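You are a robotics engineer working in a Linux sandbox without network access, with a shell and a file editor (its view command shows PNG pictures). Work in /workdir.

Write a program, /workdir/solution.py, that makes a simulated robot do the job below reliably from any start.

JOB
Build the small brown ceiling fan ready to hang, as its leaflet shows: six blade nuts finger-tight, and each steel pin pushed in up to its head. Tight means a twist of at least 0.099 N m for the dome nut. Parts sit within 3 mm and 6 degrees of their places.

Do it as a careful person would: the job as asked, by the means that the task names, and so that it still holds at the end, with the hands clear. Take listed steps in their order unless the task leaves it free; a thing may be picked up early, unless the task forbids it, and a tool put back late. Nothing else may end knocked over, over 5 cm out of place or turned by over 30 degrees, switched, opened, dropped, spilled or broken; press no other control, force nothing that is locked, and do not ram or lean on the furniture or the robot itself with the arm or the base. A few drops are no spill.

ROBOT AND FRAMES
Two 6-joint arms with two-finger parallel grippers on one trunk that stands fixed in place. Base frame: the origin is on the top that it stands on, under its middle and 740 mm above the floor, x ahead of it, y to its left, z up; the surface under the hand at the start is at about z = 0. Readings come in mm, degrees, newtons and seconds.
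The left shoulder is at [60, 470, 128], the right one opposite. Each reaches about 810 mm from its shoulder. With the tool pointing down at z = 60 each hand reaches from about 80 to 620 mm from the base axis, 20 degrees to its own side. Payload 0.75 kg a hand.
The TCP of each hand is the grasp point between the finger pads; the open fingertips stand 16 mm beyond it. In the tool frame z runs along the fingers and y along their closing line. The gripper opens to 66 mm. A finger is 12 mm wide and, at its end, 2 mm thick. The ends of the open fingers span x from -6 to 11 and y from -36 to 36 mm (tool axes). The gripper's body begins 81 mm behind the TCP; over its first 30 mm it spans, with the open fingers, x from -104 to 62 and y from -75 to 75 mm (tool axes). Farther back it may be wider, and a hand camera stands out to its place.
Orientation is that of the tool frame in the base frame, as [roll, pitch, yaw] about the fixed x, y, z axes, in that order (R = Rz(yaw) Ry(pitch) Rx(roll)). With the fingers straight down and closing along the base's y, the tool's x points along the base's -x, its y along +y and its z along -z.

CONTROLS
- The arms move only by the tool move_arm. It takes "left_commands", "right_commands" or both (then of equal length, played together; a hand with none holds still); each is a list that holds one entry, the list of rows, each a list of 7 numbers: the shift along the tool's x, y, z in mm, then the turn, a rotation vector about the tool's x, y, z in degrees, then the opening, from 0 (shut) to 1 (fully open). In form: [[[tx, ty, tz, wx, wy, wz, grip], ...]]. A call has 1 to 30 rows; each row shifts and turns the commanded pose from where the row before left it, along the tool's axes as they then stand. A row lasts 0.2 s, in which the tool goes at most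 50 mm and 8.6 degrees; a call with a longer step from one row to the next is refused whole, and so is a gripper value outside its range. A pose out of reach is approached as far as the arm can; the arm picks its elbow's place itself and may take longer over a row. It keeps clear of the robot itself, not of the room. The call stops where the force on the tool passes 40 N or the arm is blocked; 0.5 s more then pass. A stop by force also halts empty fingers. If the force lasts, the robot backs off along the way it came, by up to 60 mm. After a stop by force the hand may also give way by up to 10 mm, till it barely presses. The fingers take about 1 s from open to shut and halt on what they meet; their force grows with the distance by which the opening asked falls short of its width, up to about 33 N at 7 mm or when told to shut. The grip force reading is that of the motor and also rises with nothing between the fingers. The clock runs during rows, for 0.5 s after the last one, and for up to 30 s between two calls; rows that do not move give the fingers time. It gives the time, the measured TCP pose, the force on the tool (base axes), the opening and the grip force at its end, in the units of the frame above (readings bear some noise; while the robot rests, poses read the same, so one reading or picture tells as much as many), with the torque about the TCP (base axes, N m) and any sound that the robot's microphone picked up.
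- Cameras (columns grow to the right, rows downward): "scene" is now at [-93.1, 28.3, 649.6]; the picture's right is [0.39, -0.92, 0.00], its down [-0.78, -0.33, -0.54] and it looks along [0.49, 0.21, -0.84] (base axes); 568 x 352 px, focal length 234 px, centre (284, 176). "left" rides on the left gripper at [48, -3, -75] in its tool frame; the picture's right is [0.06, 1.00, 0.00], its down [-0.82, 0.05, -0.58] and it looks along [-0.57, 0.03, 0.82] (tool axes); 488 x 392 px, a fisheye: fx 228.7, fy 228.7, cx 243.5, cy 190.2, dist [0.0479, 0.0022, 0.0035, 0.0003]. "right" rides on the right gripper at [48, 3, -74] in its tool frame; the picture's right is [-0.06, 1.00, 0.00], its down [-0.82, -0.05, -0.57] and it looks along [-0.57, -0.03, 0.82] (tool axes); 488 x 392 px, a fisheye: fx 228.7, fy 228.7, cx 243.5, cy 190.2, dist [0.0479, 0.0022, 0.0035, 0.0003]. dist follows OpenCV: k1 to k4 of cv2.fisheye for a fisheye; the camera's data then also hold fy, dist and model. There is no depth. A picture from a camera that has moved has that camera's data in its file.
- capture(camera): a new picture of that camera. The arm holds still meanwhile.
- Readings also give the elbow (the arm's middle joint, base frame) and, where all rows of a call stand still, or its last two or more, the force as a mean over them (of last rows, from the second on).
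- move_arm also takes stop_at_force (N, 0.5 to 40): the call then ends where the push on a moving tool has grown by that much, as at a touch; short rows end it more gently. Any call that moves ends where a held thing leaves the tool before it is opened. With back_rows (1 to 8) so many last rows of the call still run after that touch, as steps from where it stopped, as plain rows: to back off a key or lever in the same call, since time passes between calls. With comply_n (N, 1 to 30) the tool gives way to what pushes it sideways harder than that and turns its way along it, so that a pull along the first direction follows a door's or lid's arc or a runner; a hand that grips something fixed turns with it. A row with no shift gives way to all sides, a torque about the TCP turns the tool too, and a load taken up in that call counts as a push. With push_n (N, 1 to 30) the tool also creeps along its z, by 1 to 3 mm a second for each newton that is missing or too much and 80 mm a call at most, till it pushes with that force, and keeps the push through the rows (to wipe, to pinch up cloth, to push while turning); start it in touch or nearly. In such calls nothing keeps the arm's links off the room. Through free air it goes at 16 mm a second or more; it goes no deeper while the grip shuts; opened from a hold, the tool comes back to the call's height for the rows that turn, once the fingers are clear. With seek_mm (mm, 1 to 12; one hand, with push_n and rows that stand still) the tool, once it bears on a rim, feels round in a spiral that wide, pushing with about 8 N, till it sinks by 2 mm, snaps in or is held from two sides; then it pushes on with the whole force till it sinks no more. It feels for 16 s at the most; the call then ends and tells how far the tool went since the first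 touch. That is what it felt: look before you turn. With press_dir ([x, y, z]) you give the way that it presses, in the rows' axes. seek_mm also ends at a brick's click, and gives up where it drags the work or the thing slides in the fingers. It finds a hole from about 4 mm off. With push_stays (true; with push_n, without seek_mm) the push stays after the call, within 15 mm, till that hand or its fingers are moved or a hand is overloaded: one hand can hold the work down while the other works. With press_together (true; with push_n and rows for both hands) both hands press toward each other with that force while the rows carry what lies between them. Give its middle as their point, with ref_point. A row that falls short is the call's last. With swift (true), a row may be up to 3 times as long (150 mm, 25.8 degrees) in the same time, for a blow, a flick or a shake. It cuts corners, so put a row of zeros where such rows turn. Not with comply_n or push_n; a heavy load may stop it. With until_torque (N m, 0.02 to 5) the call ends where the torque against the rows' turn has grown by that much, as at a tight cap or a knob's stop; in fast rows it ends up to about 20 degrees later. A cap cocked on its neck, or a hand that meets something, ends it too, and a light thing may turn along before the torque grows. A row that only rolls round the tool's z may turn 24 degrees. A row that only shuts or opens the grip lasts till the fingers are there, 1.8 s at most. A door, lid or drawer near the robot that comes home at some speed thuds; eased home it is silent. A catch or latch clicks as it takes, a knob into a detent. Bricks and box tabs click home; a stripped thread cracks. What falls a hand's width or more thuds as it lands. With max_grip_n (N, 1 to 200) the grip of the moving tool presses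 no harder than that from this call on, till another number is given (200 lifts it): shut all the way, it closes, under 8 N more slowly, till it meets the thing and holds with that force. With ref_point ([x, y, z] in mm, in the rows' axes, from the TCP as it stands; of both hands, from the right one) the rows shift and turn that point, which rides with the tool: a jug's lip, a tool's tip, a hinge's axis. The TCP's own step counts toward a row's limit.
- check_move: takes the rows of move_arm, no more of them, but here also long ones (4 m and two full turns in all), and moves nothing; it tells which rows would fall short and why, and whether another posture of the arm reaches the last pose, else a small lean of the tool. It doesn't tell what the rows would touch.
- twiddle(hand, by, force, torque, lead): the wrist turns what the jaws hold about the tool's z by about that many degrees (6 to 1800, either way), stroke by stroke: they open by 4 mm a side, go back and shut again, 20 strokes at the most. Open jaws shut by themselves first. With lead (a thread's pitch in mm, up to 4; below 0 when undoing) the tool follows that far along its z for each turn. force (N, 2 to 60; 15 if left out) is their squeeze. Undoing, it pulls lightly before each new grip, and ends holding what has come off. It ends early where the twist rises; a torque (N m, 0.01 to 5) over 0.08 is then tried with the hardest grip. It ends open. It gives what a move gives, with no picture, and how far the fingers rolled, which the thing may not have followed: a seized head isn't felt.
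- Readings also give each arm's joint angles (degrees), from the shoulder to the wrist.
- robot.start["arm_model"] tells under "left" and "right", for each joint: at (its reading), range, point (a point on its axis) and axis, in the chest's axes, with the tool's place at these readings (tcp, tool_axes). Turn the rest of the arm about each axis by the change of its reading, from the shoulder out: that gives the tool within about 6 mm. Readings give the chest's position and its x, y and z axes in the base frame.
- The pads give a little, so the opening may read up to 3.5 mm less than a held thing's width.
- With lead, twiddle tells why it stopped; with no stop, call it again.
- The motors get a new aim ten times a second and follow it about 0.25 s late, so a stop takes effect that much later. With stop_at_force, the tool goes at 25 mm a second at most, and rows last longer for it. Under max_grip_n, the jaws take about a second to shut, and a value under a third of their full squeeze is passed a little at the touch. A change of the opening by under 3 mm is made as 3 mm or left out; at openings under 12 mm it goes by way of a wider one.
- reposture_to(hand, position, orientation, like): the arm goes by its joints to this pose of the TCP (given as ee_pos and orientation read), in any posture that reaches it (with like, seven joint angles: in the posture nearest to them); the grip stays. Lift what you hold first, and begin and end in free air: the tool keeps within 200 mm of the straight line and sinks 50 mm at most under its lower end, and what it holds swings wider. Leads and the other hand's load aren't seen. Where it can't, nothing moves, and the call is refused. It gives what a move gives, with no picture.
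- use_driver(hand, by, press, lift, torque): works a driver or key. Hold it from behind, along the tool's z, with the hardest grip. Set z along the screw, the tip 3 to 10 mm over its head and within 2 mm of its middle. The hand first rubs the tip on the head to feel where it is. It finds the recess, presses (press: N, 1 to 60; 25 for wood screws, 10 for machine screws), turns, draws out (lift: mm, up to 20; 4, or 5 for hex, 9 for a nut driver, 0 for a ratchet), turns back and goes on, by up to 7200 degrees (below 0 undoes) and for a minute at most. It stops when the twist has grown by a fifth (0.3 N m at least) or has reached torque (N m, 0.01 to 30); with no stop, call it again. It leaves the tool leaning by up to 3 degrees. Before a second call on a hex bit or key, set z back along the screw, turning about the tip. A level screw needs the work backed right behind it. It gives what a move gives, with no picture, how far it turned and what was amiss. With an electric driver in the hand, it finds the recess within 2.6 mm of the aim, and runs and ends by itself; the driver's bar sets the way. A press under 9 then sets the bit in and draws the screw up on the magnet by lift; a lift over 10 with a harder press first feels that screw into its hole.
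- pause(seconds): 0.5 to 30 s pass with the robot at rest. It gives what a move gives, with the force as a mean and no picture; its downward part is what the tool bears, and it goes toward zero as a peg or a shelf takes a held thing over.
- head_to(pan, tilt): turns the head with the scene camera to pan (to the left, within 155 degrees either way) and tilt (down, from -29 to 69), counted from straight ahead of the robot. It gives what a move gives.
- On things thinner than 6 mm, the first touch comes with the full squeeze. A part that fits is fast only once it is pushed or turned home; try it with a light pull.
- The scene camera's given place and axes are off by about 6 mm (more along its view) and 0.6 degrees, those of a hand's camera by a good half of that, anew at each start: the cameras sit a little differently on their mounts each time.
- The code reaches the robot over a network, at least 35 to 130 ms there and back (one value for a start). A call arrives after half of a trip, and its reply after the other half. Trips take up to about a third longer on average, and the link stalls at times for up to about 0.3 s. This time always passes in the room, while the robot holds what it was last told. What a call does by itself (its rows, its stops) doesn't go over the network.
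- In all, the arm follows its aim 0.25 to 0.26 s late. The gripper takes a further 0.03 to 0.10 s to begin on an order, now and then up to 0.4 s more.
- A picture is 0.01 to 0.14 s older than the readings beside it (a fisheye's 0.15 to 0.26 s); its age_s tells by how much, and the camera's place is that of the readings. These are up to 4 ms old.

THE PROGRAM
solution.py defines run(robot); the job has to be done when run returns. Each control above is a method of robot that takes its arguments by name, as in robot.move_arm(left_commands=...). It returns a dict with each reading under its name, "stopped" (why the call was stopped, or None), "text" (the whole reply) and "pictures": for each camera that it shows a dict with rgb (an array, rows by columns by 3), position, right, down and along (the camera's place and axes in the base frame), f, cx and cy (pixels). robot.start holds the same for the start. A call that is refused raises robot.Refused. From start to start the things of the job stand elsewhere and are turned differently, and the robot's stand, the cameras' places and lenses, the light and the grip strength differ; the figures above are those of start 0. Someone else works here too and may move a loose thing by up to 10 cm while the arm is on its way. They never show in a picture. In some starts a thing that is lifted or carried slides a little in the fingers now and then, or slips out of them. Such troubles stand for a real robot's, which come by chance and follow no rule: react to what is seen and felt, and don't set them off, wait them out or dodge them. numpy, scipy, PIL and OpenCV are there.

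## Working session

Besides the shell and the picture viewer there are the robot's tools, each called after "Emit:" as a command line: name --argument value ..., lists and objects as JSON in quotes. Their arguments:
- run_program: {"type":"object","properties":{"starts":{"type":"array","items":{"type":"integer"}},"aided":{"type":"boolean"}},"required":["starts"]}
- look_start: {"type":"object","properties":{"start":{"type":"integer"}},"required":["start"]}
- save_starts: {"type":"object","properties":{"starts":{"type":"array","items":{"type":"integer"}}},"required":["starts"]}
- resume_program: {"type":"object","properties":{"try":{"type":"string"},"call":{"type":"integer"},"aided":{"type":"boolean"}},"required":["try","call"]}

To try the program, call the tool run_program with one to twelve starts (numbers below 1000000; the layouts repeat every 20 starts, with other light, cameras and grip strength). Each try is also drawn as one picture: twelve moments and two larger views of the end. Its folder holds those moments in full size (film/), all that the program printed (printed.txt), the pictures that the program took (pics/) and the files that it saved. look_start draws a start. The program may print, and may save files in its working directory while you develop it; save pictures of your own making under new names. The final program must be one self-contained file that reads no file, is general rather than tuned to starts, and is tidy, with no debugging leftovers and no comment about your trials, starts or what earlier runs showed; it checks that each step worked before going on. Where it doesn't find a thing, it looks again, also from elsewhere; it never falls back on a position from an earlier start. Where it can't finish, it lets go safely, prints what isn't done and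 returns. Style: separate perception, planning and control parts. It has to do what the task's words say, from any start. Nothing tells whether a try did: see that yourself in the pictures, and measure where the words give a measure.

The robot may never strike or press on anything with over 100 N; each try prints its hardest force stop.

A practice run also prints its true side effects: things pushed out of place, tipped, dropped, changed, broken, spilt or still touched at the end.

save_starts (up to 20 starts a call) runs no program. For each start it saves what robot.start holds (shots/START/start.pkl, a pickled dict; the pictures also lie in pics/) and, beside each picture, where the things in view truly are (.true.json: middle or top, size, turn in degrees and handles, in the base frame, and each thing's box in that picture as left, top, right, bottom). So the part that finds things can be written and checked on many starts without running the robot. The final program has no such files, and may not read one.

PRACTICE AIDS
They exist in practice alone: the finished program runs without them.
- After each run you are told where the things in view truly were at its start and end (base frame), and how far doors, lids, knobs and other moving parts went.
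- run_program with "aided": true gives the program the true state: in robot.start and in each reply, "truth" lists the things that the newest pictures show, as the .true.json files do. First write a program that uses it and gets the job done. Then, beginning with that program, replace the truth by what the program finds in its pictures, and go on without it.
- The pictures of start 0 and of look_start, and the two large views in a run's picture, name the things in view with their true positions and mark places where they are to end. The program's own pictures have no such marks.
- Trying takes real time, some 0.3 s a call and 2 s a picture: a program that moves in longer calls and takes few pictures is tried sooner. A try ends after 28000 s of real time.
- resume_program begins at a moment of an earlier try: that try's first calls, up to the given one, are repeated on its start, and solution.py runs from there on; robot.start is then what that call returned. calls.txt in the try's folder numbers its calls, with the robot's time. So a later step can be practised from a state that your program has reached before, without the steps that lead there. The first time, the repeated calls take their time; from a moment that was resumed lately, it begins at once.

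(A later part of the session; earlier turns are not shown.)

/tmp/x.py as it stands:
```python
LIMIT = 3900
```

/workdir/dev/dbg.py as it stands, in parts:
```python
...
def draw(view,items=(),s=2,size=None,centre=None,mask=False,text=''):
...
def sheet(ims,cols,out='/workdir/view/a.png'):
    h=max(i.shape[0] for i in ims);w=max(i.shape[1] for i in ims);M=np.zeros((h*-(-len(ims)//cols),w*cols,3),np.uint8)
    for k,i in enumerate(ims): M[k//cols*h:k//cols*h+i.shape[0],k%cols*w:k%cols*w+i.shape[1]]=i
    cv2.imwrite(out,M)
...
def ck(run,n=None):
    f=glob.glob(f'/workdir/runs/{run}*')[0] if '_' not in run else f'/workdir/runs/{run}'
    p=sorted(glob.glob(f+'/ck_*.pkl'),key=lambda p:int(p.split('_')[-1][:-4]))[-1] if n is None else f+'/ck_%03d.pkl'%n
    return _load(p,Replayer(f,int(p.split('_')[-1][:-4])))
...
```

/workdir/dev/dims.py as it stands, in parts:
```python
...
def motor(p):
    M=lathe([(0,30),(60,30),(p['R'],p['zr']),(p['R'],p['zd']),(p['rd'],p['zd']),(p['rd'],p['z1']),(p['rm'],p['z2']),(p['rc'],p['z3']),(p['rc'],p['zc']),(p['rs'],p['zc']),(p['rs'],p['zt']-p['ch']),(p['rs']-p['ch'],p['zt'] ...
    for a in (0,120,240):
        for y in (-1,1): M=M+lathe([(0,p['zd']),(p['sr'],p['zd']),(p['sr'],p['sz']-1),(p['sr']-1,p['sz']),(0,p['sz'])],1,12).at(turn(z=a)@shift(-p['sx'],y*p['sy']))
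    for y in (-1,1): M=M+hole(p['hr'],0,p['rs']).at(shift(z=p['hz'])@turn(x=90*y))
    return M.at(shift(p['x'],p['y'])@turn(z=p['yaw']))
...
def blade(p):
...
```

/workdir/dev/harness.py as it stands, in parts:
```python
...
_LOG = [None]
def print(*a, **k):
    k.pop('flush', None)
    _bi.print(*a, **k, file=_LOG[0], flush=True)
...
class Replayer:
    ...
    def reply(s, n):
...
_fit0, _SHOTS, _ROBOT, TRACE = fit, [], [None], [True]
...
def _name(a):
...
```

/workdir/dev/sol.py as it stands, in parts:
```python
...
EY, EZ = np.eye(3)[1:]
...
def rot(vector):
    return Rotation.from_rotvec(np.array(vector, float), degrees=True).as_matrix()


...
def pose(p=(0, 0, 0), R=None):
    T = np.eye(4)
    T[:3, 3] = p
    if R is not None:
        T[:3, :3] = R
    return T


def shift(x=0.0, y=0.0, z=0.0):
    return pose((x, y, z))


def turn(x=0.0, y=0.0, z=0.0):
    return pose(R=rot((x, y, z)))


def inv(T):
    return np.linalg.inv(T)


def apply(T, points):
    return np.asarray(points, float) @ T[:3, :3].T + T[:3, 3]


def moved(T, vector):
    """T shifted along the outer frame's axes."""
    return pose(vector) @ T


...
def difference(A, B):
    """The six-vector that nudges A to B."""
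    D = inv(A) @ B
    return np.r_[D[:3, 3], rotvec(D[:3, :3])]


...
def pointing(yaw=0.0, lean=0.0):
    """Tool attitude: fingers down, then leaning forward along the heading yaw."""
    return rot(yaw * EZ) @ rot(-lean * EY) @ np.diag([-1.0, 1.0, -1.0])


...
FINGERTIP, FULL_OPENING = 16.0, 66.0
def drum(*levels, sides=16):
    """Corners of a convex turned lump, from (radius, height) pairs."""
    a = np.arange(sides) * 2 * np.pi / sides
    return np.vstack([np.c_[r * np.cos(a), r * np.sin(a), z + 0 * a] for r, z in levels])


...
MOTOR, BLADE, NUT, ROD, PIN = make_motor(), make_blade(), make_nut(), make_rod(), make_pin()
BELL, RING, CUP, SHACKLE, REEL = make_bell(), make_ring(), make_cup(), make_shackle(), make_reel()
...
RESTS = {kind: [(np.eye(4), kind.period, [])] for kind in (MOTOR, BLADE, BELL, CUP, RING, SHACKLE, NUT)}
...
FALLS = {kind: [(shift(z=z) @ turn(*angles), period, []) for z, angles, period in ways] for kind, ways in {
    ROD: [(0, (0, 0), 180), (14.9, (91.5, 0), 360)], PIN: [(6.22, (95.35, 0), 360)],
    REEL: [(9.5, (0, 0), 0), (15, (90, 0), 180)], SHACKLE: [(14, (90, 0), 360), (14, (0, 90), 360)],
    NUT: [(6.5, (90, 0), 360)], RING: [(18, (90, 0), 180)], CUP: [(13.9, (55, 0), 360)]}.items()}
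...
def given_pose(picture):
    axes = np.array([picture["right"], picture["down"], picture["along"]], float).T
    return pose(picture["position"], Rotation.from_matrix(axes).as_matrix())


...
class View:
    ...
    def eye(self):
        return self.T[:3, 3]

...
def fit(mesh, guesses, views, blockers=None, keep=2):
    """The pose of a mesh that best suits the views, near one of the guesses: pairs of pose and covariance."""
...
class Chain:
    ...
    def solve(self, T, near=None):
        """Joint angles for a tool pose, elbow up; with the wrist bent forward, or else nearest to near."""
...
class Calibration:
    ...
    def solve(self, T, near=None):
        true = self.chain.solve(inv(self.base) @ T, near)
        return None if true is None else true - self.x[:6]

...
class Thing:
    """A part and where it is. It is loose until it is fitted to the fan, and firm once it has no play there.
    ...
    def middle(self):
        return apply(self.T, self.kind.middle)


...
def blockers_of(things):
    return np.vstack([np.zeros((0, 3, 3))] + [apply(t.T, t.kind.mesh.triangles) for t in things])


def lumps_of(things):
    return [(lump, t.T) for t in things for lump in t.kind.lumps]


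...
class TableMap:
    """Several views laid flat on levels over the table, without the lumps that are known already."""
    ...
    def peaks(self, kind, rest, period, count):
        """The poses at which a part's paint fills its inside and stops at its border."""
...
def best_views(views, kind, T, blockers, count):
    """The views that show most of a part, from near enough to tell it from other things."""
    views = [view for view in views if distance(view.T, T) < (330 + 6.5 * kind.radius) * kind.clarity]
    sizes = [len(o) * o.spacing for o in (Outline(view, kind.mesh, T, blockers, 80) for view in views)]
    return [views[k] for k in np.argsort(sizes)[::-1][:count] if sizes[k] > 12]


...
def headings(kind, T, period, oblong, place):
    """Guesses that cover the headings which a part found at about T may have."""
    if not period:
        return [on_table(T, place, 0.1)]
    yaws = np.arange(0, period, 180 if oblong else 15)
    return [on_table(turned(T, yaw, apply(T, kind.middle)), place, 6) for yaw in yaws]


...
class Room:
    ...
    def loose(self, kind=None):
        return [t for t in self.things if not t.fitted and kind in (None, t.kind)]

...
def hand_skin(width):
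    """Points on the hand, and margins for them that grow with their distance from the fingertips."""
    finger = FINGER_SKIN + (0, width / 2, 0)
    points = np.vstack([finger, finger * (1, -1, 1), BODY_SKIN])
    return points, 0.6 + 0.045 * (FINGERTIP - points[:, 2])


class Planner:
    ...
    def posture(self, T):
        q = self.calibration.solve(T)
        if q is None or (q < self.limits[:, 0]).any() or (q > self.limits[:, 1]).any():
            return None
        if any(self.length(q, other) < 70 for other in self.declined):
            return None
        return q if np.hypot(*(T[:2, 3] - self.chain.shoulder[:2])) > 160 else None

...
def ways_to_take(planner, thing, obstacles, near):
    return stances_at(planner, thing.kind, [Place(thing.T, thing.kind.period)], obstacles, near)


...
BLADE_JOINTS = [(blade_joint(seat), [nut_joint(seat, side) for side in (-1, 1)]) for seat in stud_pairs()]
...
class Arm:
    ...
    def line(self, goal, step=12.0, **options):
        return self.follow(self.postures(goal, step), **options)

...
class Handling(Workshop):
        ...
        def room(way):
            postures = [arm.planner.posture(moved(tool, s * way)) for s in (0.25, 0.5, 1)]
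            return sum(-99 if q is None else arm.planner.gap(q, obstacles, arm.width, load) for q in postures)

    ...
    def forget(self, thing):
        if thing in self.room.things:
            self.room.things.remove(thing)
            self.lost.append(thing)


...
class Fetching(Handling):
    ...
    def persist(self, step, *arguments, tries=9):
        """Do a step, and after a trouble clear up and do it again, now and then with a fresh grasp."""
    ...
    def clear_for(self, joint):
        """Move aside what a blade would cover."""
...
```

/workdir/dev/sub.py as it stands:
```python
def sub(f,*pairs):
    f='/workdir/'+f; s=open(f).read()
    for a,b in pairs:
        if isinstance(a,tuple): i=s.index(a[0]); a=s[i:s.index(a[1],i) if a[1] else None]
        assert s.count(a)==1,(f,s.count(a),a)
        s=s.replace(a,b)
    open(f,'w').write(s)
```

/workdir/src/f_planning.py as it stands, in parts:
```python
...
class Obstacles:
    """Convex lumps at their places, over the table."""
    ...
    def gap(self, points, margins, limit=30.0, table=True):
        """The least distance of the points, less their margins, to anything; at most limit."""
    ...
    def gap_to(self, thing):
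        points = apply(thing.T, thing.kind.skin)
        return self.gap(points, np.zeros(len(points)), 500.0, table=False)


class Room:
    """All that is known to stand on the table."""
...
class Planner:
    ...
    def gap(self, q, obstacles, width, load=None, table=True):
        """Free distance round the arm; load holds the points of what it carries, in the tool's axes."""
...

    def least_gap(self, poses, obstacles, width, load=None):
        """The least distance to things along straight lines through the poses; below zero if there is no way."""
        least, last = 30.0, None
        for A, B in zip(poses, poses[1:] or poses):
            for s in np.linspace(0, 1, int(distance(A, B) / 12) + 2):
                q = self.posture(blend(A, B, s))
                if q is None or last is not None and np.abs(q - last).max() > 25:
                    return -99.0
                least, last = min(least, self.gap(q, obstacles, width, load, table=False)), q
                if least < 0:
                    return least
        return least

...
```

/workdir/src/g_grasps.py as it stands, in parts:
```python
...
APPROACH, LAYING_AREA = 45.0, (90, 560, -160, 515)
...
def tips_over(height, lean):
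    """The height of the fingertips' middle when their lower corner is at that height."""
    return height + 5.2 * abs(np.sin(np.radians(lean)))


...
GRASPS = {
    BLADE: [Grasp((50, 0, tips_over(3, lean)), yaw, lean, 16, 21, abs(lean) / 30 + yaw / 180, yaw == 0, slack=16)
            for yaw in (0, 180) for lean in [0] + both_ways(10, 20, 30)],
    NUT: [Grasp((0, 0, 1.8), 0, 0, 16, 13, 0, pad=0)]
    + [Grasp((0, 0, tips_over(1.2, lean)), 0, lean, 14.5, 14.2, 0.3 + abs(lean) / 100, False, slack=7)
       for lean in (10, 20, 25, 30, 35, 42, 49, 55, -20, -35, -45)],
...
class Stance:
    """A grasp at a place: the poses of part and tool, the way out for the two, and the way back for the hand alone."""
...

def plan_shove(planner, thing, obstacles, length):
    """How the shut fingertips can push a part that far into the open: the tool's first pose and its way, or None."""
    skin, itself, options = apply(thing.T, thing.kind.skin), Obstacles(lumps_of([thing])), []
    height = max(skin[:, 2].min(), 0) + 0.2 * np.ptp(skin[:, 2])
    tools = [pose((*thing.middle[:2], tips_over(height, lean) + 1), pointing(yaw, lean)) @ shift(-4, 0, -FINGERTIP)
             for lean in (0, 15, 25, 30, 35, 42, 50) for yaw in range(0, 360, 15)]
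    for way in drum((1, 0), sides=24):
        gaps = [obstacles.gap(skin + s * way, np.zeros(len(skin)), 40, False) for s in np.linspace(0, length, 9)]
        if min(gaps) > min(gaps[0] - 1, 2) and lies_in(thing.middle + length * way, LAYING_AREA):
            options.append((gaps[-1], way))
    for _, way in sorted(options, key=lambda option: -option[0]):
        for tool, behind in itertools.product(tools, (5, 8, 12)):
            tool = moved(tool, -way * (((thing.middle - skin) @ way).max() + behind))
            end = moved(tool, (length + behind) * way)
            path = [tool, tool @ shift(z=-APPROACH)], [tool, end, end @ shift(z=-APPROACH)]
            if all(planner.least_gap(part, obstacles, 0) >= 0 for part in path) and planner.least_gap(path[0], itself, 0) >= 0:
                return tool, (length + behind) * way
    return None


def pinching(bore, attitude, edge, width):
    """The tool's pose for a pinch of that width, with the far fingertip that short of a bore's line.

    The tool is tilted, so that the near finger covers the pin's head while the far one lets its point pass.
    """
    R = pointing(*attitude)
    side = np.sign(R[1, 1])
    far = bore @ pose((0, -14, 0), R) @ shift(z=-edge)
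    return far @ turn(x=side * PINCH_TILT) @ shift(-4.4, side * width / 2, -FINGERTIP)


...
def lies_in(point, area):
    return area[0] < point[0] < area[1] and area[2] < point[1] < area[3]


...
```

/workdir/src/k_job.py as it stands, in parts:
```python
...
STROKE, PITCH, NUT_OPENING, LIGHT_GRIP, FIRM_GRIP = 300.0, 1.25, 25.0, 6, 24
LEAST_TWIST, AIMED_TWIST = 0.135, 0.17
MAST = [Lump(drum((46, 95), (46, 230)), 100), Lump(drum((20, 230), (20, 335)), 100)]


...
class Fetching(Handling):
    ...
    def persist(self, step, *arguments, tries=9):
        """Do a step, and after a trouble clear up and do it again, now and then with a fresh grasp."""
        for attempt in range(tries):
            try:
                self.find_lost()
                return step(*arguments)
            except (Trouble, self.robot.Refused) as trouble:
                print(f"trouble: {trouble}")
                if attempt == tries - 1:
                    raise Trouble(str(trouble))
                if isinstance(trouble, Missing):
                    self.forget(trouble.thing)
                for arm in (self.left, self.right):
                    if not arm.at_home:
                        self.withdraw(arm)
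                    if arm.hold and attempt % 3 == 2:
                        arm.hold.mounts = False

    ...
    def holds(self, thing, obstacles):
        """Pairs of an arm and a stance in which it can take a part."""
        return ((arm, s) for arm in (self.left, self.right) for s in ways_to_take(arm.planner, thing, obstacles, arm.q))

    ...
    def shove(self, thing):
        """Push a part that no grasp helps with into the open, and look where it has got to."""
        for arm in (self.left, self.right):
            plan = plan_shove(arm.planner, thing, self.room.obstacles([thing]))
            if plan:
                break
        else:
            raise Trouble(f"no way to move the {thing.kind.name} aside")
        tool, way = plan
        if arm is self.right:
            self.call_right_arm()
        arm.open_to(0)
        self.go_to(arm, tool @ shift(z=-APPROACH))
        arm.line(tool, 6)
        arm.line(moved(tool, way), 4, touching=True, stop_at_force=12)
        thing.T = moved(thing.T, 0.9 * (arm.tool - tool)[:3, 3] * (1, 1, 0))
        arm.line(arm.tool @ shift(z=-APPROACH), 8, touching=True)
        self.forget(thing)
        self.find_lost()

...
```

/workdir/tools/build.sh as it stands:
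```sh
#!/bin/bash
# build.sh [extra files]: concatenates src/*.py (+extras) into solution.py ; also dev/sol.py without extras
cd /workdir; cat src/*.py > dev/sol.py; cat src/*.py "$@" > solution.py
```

```bash
cd /workdir; export OPENBLAS_NUM_THREADS=1; python - <<'E'
exec(open('dev/sub.py').read())
s=open('src/g_grasps.py').read()
a=s.index("def plan_shove("); b=s.index("def pinching(")
s=s[:a]+'''def plan_shove(planner, thing, obstacles, length):
    """How the shut fingertips can push a part that far into the open: the tool's first pose and its way, or None."""
    skin, itself, tools, ways = apply(thing.T, thing.kind.skin), Obstacles(lumps_of([thing])), [], []
    height = max(skin[:, 2].min(), 0) + 0.2 * np.ptp(skin[:, 2])
    for lean, yaw in itertools.product((0, 14, 22, 27, 31, 36, 42, 50, 58), range(0, 360, 10)):
        tool = pose((*thing.middle[:2], tips_over(height, lean) + 1), pointing(yaw, lean)) @ shift(-4, 0, -FINGERTIP)
        tools.append((min(planner.least_gap([tool], obstacles, 0), 15) - lean / 20, tool))
    for way in drum((1, 0), sides=24):
        gaps = [obstacles.gap(skin + s * way, np.zeros(len(skin)), 40, False) for s in np.linspace(0, length, 9)]
        if min(gaps) > min(gaps[0] - 1, 2) and lies_in(thing.middle + length * way, LAYING_AREA):
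            ways.append((gaps[-1], way))
    ways, tools = ([option for _, option in sorted(rated, key=lambda pair: -pair[0])] for rated in (ways, tools))
    for way, tool, behind in itertools.product(ways, tools[:40], (5, 8, 12)):
        tool = moved(tool, -way * (((thing.middle - skin) @ way).max() + behind))
        end = moved(tool, (length + behind) * way)
        inward, onward = ([T, T @ shift(z=-APPROACH)] for T in (tool, end))
        if (all(planner.least_gap(path, obstacles, 0, floor=-2) >= -2 for path in (inward, [tool] + onward))
                and planner.least_gap(inward, itself, 0) >= 0):
            return tool, (length + behind) * way
    return None


'''+s[b:]
s=s.replace("for rated in (ways, tools)","for pairs in (ways, tools)").replace("sorted(rated, key","sorted(pairs, key")
open('src/g_grasps.py','w').write(s)
sub('src/f_planning.py',
 ("def least_gap(self, poses, obstacles, width, load=None):","def least_gap(self, poses, obstacles, width, load=None, floor=0.0):"),
 ('''along straight lines through the poses; below zero if there is no way."""''','''along straight lines through the poses, or the first below the floor."""'''),
 ("                if least < 0:\n","                if least < floor:\n"))
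sub('src/k_job.py',
 ("""        for arm in (self.left, self.right):
            plan = plan_shove(arm.planner, thing, self.room.obstacles([thing]))
""","""        for length, arm in itertools.product((60, 30), (self.left, self.right)):
            plan = plan_shove(arm.planner, thing, self.room.obstacles([thing]), length)
"""),
 ("""        arm.line(tool, 6)
        arm.line(moved(tool, way)""","""        arm.line(tool, 6, touching=True, stop_at_force=14)
        arm.line(moved(tool, way)"""))
E
cat > /tmp/b.py <<'E'
exec(open('/workdir/dev/dbg.py').read())
P=_bi.print
def fresh(run,n):
    job=ck(run,n)
    for a in (job.left,job.right): a.planner.declined=[]
    job.room.fixtures=Room([a.chain.shoulder for a in (job.left,job.right)]).fixtures
    return job
job=fresh('034_start66',322); room=job.room
thing=job.room.things[-1]; obstacles=room.obstacles([thing])
for length in (60,30):
    t=time.time(); r=plan_shove(job.left.planner,thing,obstacles,length)
    P(length, r and (_name(Stance(GRASPS[NUT][0],r[0]@inv(GRASPS[NUT][0].T),0,0,0)),r[1]), time.time()-t)
if sys.argv[1]=='b':
    ns=sorted(int(p.split('_')[-1][:-4]) for p in glob.glob('/workdir/runs/034_start62/ck_*'))
    job=fresh('034_start62',ns[10]); room=job.room; P([t.kind.name for t in room.things if t.fitted])
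    thing=Thing(NUT,np.eye(4)); room.things.append(thing)
rng=np.random.default_rng(0)
for r in (84,94,110,140):
    row=''
    for a in range(-180,180,20):
        thing.T=pose(job.motor.T[:3,3]+r*rot(a*EZ)[:,0])@turn(z=rng.uniform(0,360))@FALLS[NUT][0][0]; thing.T=moved(thing.T,(thing.T[:3,3]-thing.middle)*(1,1,0))
        obstacles=room.obstacles([thing])
        if obstacles.gap_to(thing)<0: row+='x'; continue
        if any(job.holds(thing,obstacles)): row+='G'; continue
        row+=next((c for c,L,arm in (('S',60,job.left),('R',60,job.right),('s',30,job.left),('r',30,job.right)) if plan_shove(arm.planner,thing,obstacles,L)),'.')
    P(r,row,flush=True)
E
(timeout 500 python /tmp/b.py a > /tmp/oa & timeout 500 python /tmp/b.py b > /tmp/ob; wait); cat /tmp/oa /tmp/ob
```

```text
60 None 7.592298984527588
30 None 7.45460057258606
84 xsxxxxGR..SSSSx..x
94 .SSGGSGRrGGGGGxxs.
110 .GGGGGGGGSGGGGxSG.
140 .GGGGGGGGGGxGGGGGG
60 None 7.633167266845703
30 None 7.546097993850708
['motor', 'blade', 'blade', 'blade', 'nut', 'nut', 'nut', 'nut', 'nut']
84 x.xxxx...SS...SS.x
94 .RSGGG...GS...SSG.
110 .SGGGS..SSG...GGG.
140 RGGGGGRSGGGS.GxGGx
```

```bash
cd /workdir; export OPENBLAS_NUM_THREADS=1; python - <<'E'
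exec(open('dev/sub.py').read())
sub('src/g_grasps.py',
 ("(0, 14, 22, 27, 31, 36, 42, 50, 58)","(0, 14, 22, 27, 31, 36, 42, 48, 54)"),
 ("""        end = moved(tool, (length + behind) * way)
        inward, onward = ([T, T @ shift(z=-APPROACH)] for T in (tool, end))
        if (all(planner.least_gap(path, obstacles, 0, floor=-2) >= -2 for path in (inward, [tool] + onward))
""","""        inward, onward = [tool, tool @ shift(z=-APPROACH)], [tool, moved(tool, (length + behind) * way)]
        if (all(planner.least_gap(path, obstacles, 0, floor=-2) >= -2 for path in (inward, onward))
"""))
sub('src/k_job.py',
 ("""        arm.line(arm.tool @ shift(z=-APPROACH), 8, touching=True)
        self.forget(thing)
""","""        for back in (0, APPROACH):
            arm.line(tool @ shift(z=-back), 6, touching=True)
        self.forget(thing)
"""))
E
cat > /tmp/c.py <<'E'
exec(open('/tmp/b.py').read().split("if sys.argv")[0])
planner=job.left.planner; skin=apply(thing.T, thing.kind.skin); way=np.array([0,-1.,0]); itself=Obstacles(lumps_of([thing]))
for lean in (22,27,31):
  for yaw in (170,180,190):
    tool=pose((*thing.middle[:2], tips_over(2.6, lean) + 1), pointing(yaw, lean)) @ shift(-4, 0, -FINGERTIP)
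    g0=planner.least_gap([tool],obstacles,0)
    tool=moved(tool,-way*(((thing.middle - skin) @ way).max() + 8))
    P(lean,yaw,np.array([g0]+[planner.least_gap(p,o,0,floor=-20) for p,o in (([tool,tool@shift(z=-45)],obstacles),([tool,moved(tool,38*way)],obstacles),([tool,tool@shift(z=-45)],itself))]), planner.calibration.solve(moved(tool,38*way)))
E
python /tmp/c.py
```

```text
60 None 7.633085489273071
30 ('lean30/h-170', array([  9.06, -33.81,   0.  ])) 3.2613630294799805
22 170 [-2.86 -5.64 -5.64  1.7 ] [-38.89  57.18  39.06 -10.91 106.55 152.88]
22 180 [-4.06 -4.18 -4.18  2.61] [-37.79  54.4   44.47 -13.61 102.11 144.67]
22 190 [-6.5  -4.87 -6.53  3.01] [-36.79  51.51  50.08 -16.06  97.24 136.73]
27 170 [  1.96 -99.   -99.   -99.  ] [-38.09  66.06  22.85 -13.84 118.18 151.17]
27 180 [0.94 0.66 0.62 2.44] [-36.76  60.27  34.36 -16.71 110.41 143.83]
27 190 [-2.74  0.25 -3.65  3.36] [-35.55  55.78  43.16 -19.41 103.61 136.65]
31 170 [-99. -99. -99. -99.] None
31 180 [  4.41 -99.   -99.   -99.  ] [-35.99  67.86  20.54 -19.95 119.62 141.47]
31 190 [0.91 3.42 0.62 3.51] [-34.62  59.85  36.48 -22.28 109.14 135.91]
```

```bash
cd /workdir; export OPENBLAS_NUM_THREADS=1; python - <<'E'
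exec(open('dev/sub.py').read())
sub('src/k_job.py',
 ("arm.line(tool, 6, touching=True, stop_at_force=14)","arm.line(tool, 6, touching=True, stop_at_force=20)"),
 ("arm.line(moved(tool, way), 4, touching=True, stop_at_force=12)","arm.line(moved(tool, way), 4, touching=True, stop_at_force=18)"),
 ("LEAST_TWIST, AIMED_TWIST = 0.135, 0.17\n","LEAST_TWIST, AIMED_TWIST = 0.135, 0.17\nPATIENCE = 3600.0\n"),
 ('''now and then with a fresh grasp."""''','''now and then with a fresh grasp.

        Once the clock has passed the seconds of patience, no step is tried again.
        """'''),
 ("if attempt == tries - 1:",'if attempt == tries - 1 or self.left.reply["t"] > PATIENCE:'))
E
cat > /tmp/d.py <<'E'
exec(open('/workdir/dev/dbg.py').read())
P=_bi.print
for f in sorted(glob.glob('/workdir/runs/03[2-4]_start*'))[int(sys.argv[1])::2]:
    run=f.split('/')[-1]; ns=sorted(int(p.split('_')[-1][:-4]) for p in glob.glob(f+'/ck_*'))
    if not ns: continue
    job=ck(run,ns[0]); room=job.room; old=room.fixtures; out=[]
    for a in (job.left,job.right): a.planner.declined=[]
    for t in room.loose():
        if t.kind in (CUP,BELL,RING) and np.hypot(*(t.middle[:2]-(60,470)))<290:
            r=[]
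            for fx in (old,Room([a.chain.shoulder for a in (job.left,job.right)]).fixtures):
                room.fixtures=fx; S=[s for s in ways_to_take(job.left.planner,t,room.obstacles([t]),job.left.q) if s.grasp.mounts]
                r.append('%d/%.2f'%(len(S),min([s.cost+s.grasp.cost for s in S]+[99])))
            out.append(_name(t)+' '+'→'.join(r))
    P(run,out,flush=True)
E
(timeout 400 python /tmp/d.py 0 > /tmp/oa & timeout 400 python /tmp/d.py 1 > /tmp/ob; wait); sort /tmp/oa /tmp/ob
```

```text
032_start46 ['bell canopy(176,215,32) 5/0.47→5/0.47', 'cup canopy(265,349,26) 8/0.41→8/0.41']
032_start47 ['bell canopy(214,327,32) 5/0.43→5/0.43', 'cup canopy(233,460,26) 8/0.30→8/0.30']
032_start48 ['bell canopy(205,318,32) 5/0.73→5/0.73', 'cup canopy(249,450,27) 8/0.30→8/0.30']
032_start49 ['bell canopy(286,316,33) 5/0.87→5/0.87', 'cup canopy(286,469,26) 8/0.22→8/0.22']
032_start50 ['bell canopy(244,324,33) 5/0.39→5/0.39', 'cup canopy(245,468,27) 8/0.29→8/0.29']
032_start51 ['bell canopy(284,319,33) 5/0.52→5/0.52', 'cup canopy(278,450,27) 8/0.38→8/0.38']
033_start52 ['bell canopy(227,312,33) 5/0.61→5/0.61', 'cup canopy(252,451,27) 8/0.30→8/0.30']
033_start53 ['bell canopy(242,334,32) 5/0.62→5/0.62', 'cup canopy(241,451,26) 8/0.41→8/0.41']
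033_start54 ['bell canopy(235,297,32) 5/0.35→5/0.35', 'cup canopy(228,435,27) 8/0.35→8/0.35']
033_start55 ['bell canopy(159,223,33) 5/0.37→5/0.37', 'cup canopy(268,380,26) 8/0.13→8/0.13']
033_start56 ['bell canopy(161,288,33) 5/0.58→5/0.58', 'cup canopy(221,448,27) 8/0.79→8/0.79', 'trim ring(287,302,6) 0/99.00→0/99.00']
033_start57 ['bell canopy(249,312,32) 5/0.41→5/0.41', 'cup canopy(233,474,26) 8/0.36→8/0.36']
033_start58 ['bell canopy(213,316,33) 5/0.45→5/0.45', 'cup canopy(263,452,27) 8/0.22→8/0.22']
033_start59 ['bell canopy(199,312,33) 5/0.51→5/0.51', 'cup canopy(227,456,26) 8/0.50→8/0.50']
034_start60 ['bell canopy(225,322,33) 5/0.45→5/0.45', 'cup canopy(267,455,27) 8/0.21→8/0.21']
034_start61 ['bell canopy(239,302,33) 5/0.42→5/0.42', 'cup canopy(260,432,27) 8/0.22→8/0.22']
034_start62 ['bell canopy(168,228,33) 5/0.37→5/0.37', 'cup canopy(233,442,27) 8/0.31→8/0.31']
034_start63 ['bell canopy(184,265,33) 5/0.45→5/0.45', 'cup canopy(299,394,27) 8/0.17→8/0.17']
034_start64 ['bell canopy(152,219,33) 5/0.36→5/0.36', 'cup canopy(225,375,27) 8/0.17→8/0.17']
034_start65 ['bell canopy(280,326,33) 5/0.59→5/0.59', 'cup canopy(273,454,27) 8/0.26→8/0.26']
034_start66 ['bell canopy(177,216,33) 5/0.36→5/0.36', 'cup canopy(267,350,27) 8/0.22→8/0.22']
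034_start67 ['bell canopy(214,328,33) 5/0.82→5/0.82', 'cup canopy(234,461,26) 8/0.55→8/0.55']
```

```bash
cd /workdir; export OPENBLAS_NUM_THREADS=1; cat > /tmp/e.py <<'E'
exec(open('/workdir/dev/dbg.py').read())
P=_bi.print; import io
run,upto=sys.argv[1],int(sys.argv[2]); f='/workdir/runs/'+run
ns=sorted(int(p.split('_')[-1][:-4]) for p in glob.glob(f+'/ck_*')); job=ck(run,ns[-1]); room=job.room
for a in (job.left,job.right): a.planner.declined=[]
room.fixtures=Room([a.chain.shoulder for a in (job.left,job.right)]).fixtures
def reloc(arm,thing,spot):
    plan=job.plan(arm,thing,[spot]); q=arm.planner.posture(plan[1].tool)
    Pn=apply(arm.chain.tool(q),hand_skin(30)[0]); r=np.hypot(*(Pn[:,:2]-(60,470)).T)
    P(run,_name(thing),'->',spot.T[:2,3],_name(plan[1]),q,'min r',r[Pn[:,2]<150].min()); thing.T=plan[1].T
job.relocate=reloc; job.go_home=lambda a:None
job.clear_for(BLADE_JOINTS[2][0])
E
(python /tmp/e.py 034_start64 0 & python /tmp/e.py 034_start65 0; wait)
```

```text
034_start65 reel(428,340,23) -> [200. 390.] lean46/h-105 [-66.06   8.46 142.35  25.85  69.59  17.25] min r 124.22094398980988
034_start64 trim ring(379,275,6) -> [290. 450.] lean24/h105 [ 19.68  -4.9  146.56 -41.09  45.59 -51.76] min r 149.3928752018697
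034_start64 reel(427,348,23) -> [320.  10.] lean45/h-149 [-76.42  51.23  60.06  37.99  84.7   69.85] min r 456.2911824920046
```

```bash
cd /workdir/runs; awk '/^> park nut\(477/{f=1} f{print} /^> mount blade#3/{exit}' 034_start67/log.txt | grep -v "see_fan" | cut -c1-190 | head -40; echo ...; awk '/^> park nut\(494/{f=1} f{print} /^> park trim/{exit}' 034_start67/log.txt | grep -v "see_fan" | cut -c1-190 | head -48
```

```text
> park nut(477,-21,7)  @301
> take left nut(477,-21,7) lean29/h-52  @301
   #304 see_loose s0.79 n94 c0.80  moved(tool axes) [-0.41 -0.29 -0.01  0.45  0.02  0.71]
   settle 1 calls -> 0.56
   #311 see_held s0.80 n68 c0.67  moved(tool axes) [ 0.43  0.25 -0.62 -0.07 -0.04 -0.89]
   @311 held tool [474.24 -20.54  62.07] width 14.3 gripF 9.3 F [1.3, -0.9, -3.1] Tq [-0.14, -0.12, -0.03] bias [ 0.   -0.12  0.06  0.08  0.07 -0.1 ]
     hold [ 0.69  0.11 -0.27 -0.07 -0.17 -0.89]
> put left lean29/h29  @311
   #314 see_held s0.82 n70 c0.64  moved(tool axes) [ 0.54  0.06 -0.85 -0.55 -0.12 -0.16]
> advance left  [0. 0. 1.] -1.00  @316
< advance -1.20
   @317  tool [219.23  18.91  19.05] width 14.3 gripF 8.8 F [-1.1, 1.6, 3.0] Tq [0.07, 0.04, 0.08] bias [-0.01 -0.11 -0.02 -0.    0.04  0.08]
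   #321 see_loose s0.88 n91 c0.76  moved(tool axes) [ -2.07  -3.49   0.98  -6.9   -0.08 -11.82]
> mount blade#3  @321
...
> park nut(494,202,7)  @523
> take left nut(494,202,7) lean19/h-28  @523
   #527 see_loose s0.77 n94 c0.81  moved(tool axes) [ 0.02  0.43 -0.03  0.26  0.    1.2 ]
   settle 2 calls -> 0.62
   #535 see_held s0.84 n65 c0.69  moved(tool axes) [-1.37  0.1  -0.56  0.26 -0.51  0.59]
   @535 held tool [496.92 204.33  63.44] width 13.9 gripF 8.8 F [1.1, 0.4, -3.0] Tq [-0.06, -0.19, -0.04] bias [ 0.   -0.03  0.01 -0.04  0.12 -0.07]
     hold [-0.06  0.21 -0.43  0.25 -0.17  0.59]
> put left lean19/h-30  @535
   #539 see_held s0.86 n64 c0.70  moved(tool axes) [ 0.02 -0.08  0.51  0.09  0.16  0.52]
   #540 move_arm: stopped in row 7 (left hand): the held thing left the tool; the commanded pose is now the measured one
trouble: the left arm was stopped: stopped in row 7 (left hand): the held thing left the tool; the commanded pose is now the measured one
> withdraw left  @540
> search nut [221.12  20.96  25.24]  @543
detect nut (153,-16)m1.71 (220,19)m1.65
> confirm nut    @548
detect nut (154,-15)m1.65
> screw_on nut#5  @555
> start_nut nut#5  @555
> take left nut(154,-15,7) lean0/h43  @555
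   #557 see_loose s0.74 n89 c0.72  moved(tool axes) [ 0.71  0.35  0.23 -0.   -0.19  0.01]
   settle 6 calls -> 0.57
   #569 see_held s0.87 n61 c0.59  moved(tool axes) [ 0.01 -0.24 -0.13 -1.23 -1.16  0.36]
   @569 held tool [153.1  -15.91  60.31] width 12.7 gripF 8.3 F [-0.5, -1.0, -2.3] Tq [-0.14, -0.06, -0.04] bias [ 0.   -0.1   0.09  0.   -0.06  0.  ]
     hold [ 0.02 -0.31 -1.37 -1.24 -1.12  0.36]
> align left nut#5 motor(327,139,69)   @570
   #573 see_held s0.74 n60 c0.43  moved(tool axes) [ 0.12  0.04 -0.52 -0.72 -0.2   0.12]
   #573 see_held+far s0.83 n60 c0.39  moved(tool axes) [ 1.36  0.19 -3.18 -0.29 -1.05 -0.3 ]
> set_nut nut#5   @573
   settle 3 calls -> 0.75
> advance left  [0. 0. 1.] 5.60  @578
< advance 8.44
   @579  tool [377.4   87.71 102.86] width 12.4 gripF 24.1 F [-1.5, 1.2, 11.7] Tq [0.17, 0.24, -0.01] bias [ 0.07 -0.18  0.23 -0.02 -0.14 -0.04]
< set_nut True
> turn_in nut#5  @579
   #581 see_held s0.77 n61 c0.76  moved(tool axes) [ 0.14  0.11 -0.17 -0.03 -0.35 -0.05]
   #581 see_held+far s0.81 n61 c0.76  moved(tool axes) [ 0.46  0.3  -0.94  0.18 -1.24 -0.5 ]
   #583 see_held s0.73 n60 c0.64  moved(tool axes) [ 0.1  -0.05 -0.55  0.12  0.01  0.22]
   #583 see_held+far s0.74 n58 c0.68  moved(tool axes) [ 0.62 -0.02 -0.57  0.52  7.92  0.05]
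< turn_in [ 0.56 -0.16  7.43]
> sight_nut nut#5  @584
   #586 sight_nut s0.75 n121 c0.48  moved(tool axes) [  0.15   3.04  -0.68   1.47  -1.27 -43.  ]
< sight_nut  7.69
> run_down nut#5  7.69  @586
   settle 1 calls -> 0.75
< run_down False
> sight_nut nut#5  @593
   #595 sight_nut s0.82 n115 c0.52  moved(tool axes) [  0.59   2.75   0.63  -0.48  -0.15 -47.98]
< sight_nut  3.93
```

```bash
cd /workdir/runs; awk '/^> mount blade#3/{f=1} f{print} /^> park nut\(403/{exit}' 034_start67/log.txt | grep -v "see_fan" | cut -c1-190 | sed -n 18,62p
```

```text
   #343 see_held+far s0.75 n483 c0.40  moved(tool axes) [ 0.01  0.04 -0.04 -0.14  0.08  0.03]
> advance left  [0. 0. 1.] -2.50  @343
< advance -0.46
   @344  tool [380.88  40.32  90.72] width 21.4 gripF 25.7 F [-0.4, 1.6, 5.2] Tq [0.26, 0.35, -0.07] bias [ 0.04 -0.28 -0.08  0.01 -0.05 -0.13]
   #345 see_held s0.70 n449 c0.31  moved(tool axes) [-0.02  0.03  0.18  0.01  0.64  0.01]
   #345 see_held+far s0.69 n450 c0.31  moved(tool axes) [-0.02  0.05  0.21  0.02  0.65  0.  ]
> set_right blade#3  @348
> inspect blade#3  @348
> measure blade#3    @349
   #349 measure s0.80 n613 c0.42  moved(tool axes) [-4.44 -0.08  5.51  0.06  8.4   0.32]
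   #349 measure+far s0.80 n615 c0.42  moved(tool axes) [-4.44 -0.06  5.51  0.07  8.41  0.31]
< measure [-0.06  0.13  2.69  0.03  8.41 -0.1 ]
< inspect [-0.06  0.13  2.69  0.03  8.41 -0.1 ]
== done blade#3  call 349  t 671  cpu 76  wall {'reposture_to': 4, 'move_arm': 798, 'capture': 137}
> screw_on nut#4  @349
> start_nut nut#4  @349
> take left nut(222,20,7) lean0/h-76  @349
   #352 see_loose s0.76 n88 c0.84  moved(tool axes) [ 0.38  0.36  0.06 -0.07  0.08 -2.47]
   settle 0 calls -> 0.46
   #357 move_arm: stopped in row 7 (left hand): the held thing left the tool; the commanded pose is now the measured one
trouble: the left arm was stopped: stopped in row 7 (left hand): the held thing left the tool; the commanded pose is now the measured one
> withdraw left  @357
> search nut [222.49  20.56  42.36]  @360
detect nut (224,18)m1.78
> confirm nut    @366
detect nut 
detect nut 
detect nut 
detect nut 
detect nut 
detect nut 
detect nut 
detect nut 
> call_right_arm   @389
> true_heading right [ 289.98 -243.45    8.25]  @401
   #403 true_heading s0.85 n581 c0.50  moved(tool axes) [-1.19 -1.74  2.48 -0.19  0.1  -0.15]
detect nut 
detect nut 
detect nut 
detect nut 
detect nut 
> screw_on nut#4  @418
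> start_nut nut#4  @418
> park nut(403,177,7)  @418
```

```bash
cd /workdir; export OPENBLAS_NUM_THREADS=1; cat > /tmp/f.py <<'E'
exec(open('/workdir/dev/dbg.py').read())
P=_bi.print; import io
job=ck('034_start67',349); _ROBOT[0]=job.robot; _LOG[0]=io.StringIO(); TRACE[0]=False
for a in (job.left,job.right): a.planner.declined=[]
job.open_joints.remove(BLADE_JOINTS[1][0]); blade=job.seated[BLADE_JOINTS[1][0]]; blade.T = blade.T @ shift(x=14) @ turn(y=9) @ shift(x=-14)
calls=[]; d0=detect
def detect(kind,*a,**k):
    calls.append(a); r=d0(kind,*a,**k)
    if len(calls)==2: raise SystemExit
    return r
try: job.persist(job.screw_on,BLADE_JOINTS[1][1][0])
except SystemExit: pass
P(_LOG[0].getvalue()[-500:])
views,known,count,area,fixtures,fallen=calls[1]; P(area)
table=TableMap(views, lumps_of(known)+list(fixtures), area, 2.0, np.abs(NUT.skin).max()+25); bl=blockers_of(known); ims=[]
for rest,period,_ in RESTS[NUT]+FALLS[NUT]:
    for fill,T,ob in table.peaks(NUT,rest,period,15):
        ch=best_views(views,NUT,T,bl,3); r=fit(NUT.mesh,headings(NUT,T,period,ob,3.5),ch,bl); P(period,fill,T[:3,3],r.T[:3,3],r.support,r.contrast,r.count)
for v in views: ims.append(draw(v,[],s=2,size=200,centre=(224,18,7)))
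sheet(ims,4)
E
python /tmp/f.py
```

```text
> screw_on nut#4  @349
> start_nut nut#4  @349
> take left nut(222,20,7) lean0/h-76  @349
   settle 0 calls -> 0.46
trouble: the left arm was stopped: stopped in row 7 (left hand): the held thing left the tool; the commanded pose is now the measured one
> withdraw left  @357
> search nut [222.49  20.56  42.36]  @360
detect nut (224,18)m1.78
> confirm nut    @366
detect nut 

(np.float64(195.4200891010552), np.float64(252.99725356733055), np.float64(-10.5137020631025), np.float64(47.063462403172856))
60 0.27971843 [205.42   9.49   0.  ] [207.35  11.18  -0.65] 0.30793129324321755 0.31233611702919006 265
60 0.14567868 [227.42  19.49   0.  ] [224.27  20.68  -0.06] 0.04921461422631056 0.0 249
360 0.23886599 [205.42  19.49   6.5 ] [202.5   14.55   5.93] 0.18223815787971556 0.24532011151313782 240
360 0.14334798 [229.42  27.49   6.5 ] [222.25  20.03   6.41] 0.04541455345506201 0.0 225
```

View /workdir/view/a.png

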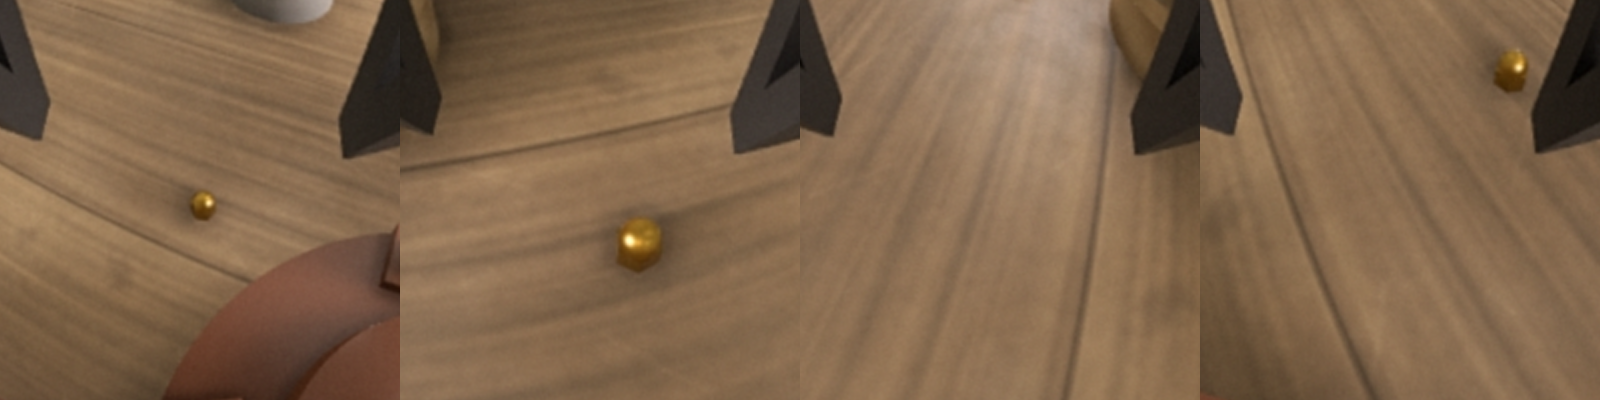

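```bash
cd /workdir; export OPENBLAS_NUM_THREADS=1; cat >> /tmp/f.py <<'E'
for v in views:
    pic,q,w=v.shot; P(q, difference(v.T,given_pose(pic)), pic.get('age_s'))
sheet([draw(v,[(t.kind.mesh,t.T) for t in job.room.things]+[(NUT.mesh,shift(224,18),(0,0,255))],s=1) for v in views],4)
for n in range(357,374): P(n,job.robot.log[n][0],job.robot.log[n][2].get('t'),job.robot.log[n][2].get('left_ee_pos'),job.robot.log[n][2].get('stopped'), [l for l in job.robot.log[n][2].get('text','').split('\n') if 'sound' in l])
E
python /tmp/f.py | tail -22
```

```text
360 0.14334798 [229.42  27.49   6.5 ] [222.25  20.03   6.41] 0.04541455345506201 0.0 225
[-56.4   29.18  60.54  -8.64  94.49 107.51] [ 4.42 -9.8  -7.05  5.6  -3.83  2.31] 0.234
[-76.51  22.12  92.01  20.53  59.17 -58.84] [ 9.82 -1.48  7.06 -4.   -2.09  7.72] 0.219
[ -72.23   42.66   56.39    7.92   96.42 -167.4 ] [-3.19 -6.09  1.93 -1.28 -6.83 -0.04] 0.222
[-64.14  22.93  90.17  -8.39  59.83  66.61] [11.03 -8.68 -5.23  4.77 -2.67  7.09] 0.231
357 move_arm 683.4 [236.0, 25.6, 48.6] stopped in row 7 (left hand): the held thing left the tool; the commanded pose is now the measured one []
358 move_arm 684.1 [236.0, 25.5, 48.7] None []
359 move_arm 684.9 [236.4, 25.1, 48.7] None []
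360 move_arm 687.9 [237.8, 22.0, 99.3] None []
361 reposture_to 688.7 [238.3, 22.8, 99.4] None []
362 move_arm 693.2 [177.6, -21.7, 174.1] None []
363 capture None None None []
364 move_arm 700.0 [302.8, 50.4, 165.4] None []
365 move_arm 700.7 [302.7, 50.7, 165.5] None []
366 capture None None None []
367 move_arm 706.6 [229.3, 28.3, 142.5] None []
368 move_arm 708.0 [228.0, 27.3, 72.5] None []
369 capture None None None []
370 move_arm 712.8 [235.7, 11.4, 70.5] None []
371 capture None None None []
372 move_arm 719.8 [244.4, 30.5, 130.6] None []
373 move_arm 720.9 [243.8, 32.8, 134.8] None []
```

View /workdir/view/a.png

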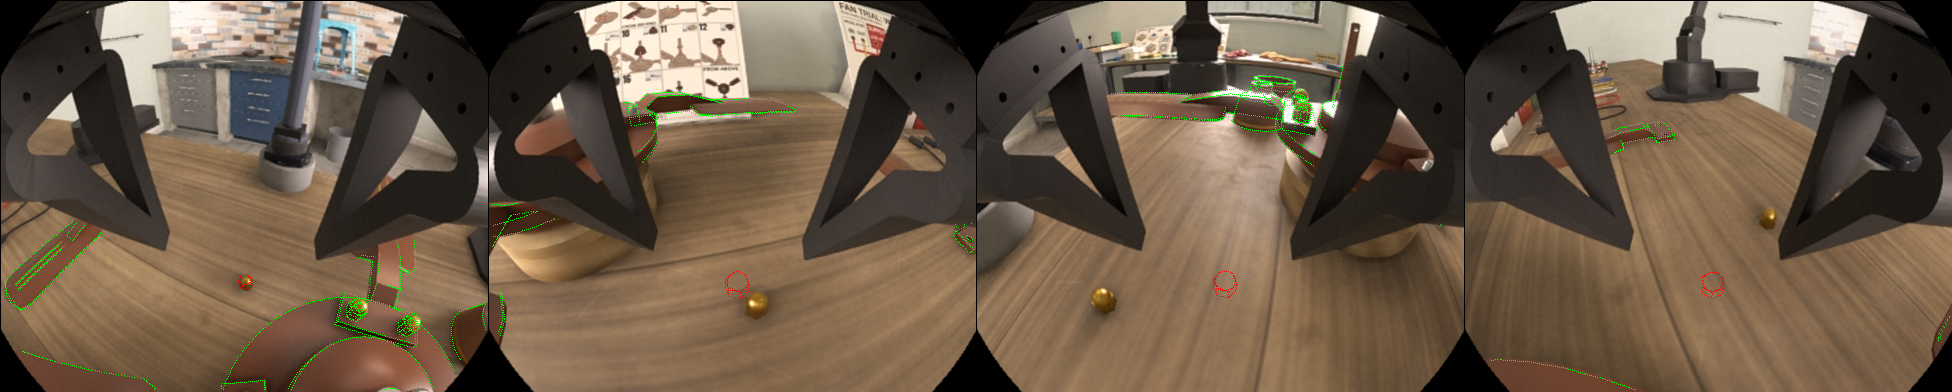

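```bash
cd /workdir; export OPENBLAS_NUM_THREADS=1; tools/build.sh; python tools/lint.py | tail -5; echo "LIMIT = 4000" > /tmp/x.py; tools/build.sh dev/harness.py dev/x_full.py /tmp/x.py; python -c "import solution; print('ok')"; cp -r src /tmp/src_035
```

```text
unused globals: ['blade_joint', 'nut_joint', 'run']
unused methods: []
unused attrs: []
unknown attrs: ['AXES', 'FRICTION', 'FRICTION_PER_NM', 'REACH', 'SAG', 'SAG_PER_NM', 'SCATTER', 'SIGMAS', 'WRIST_STIFFNESS']
long lines: []
ok
```

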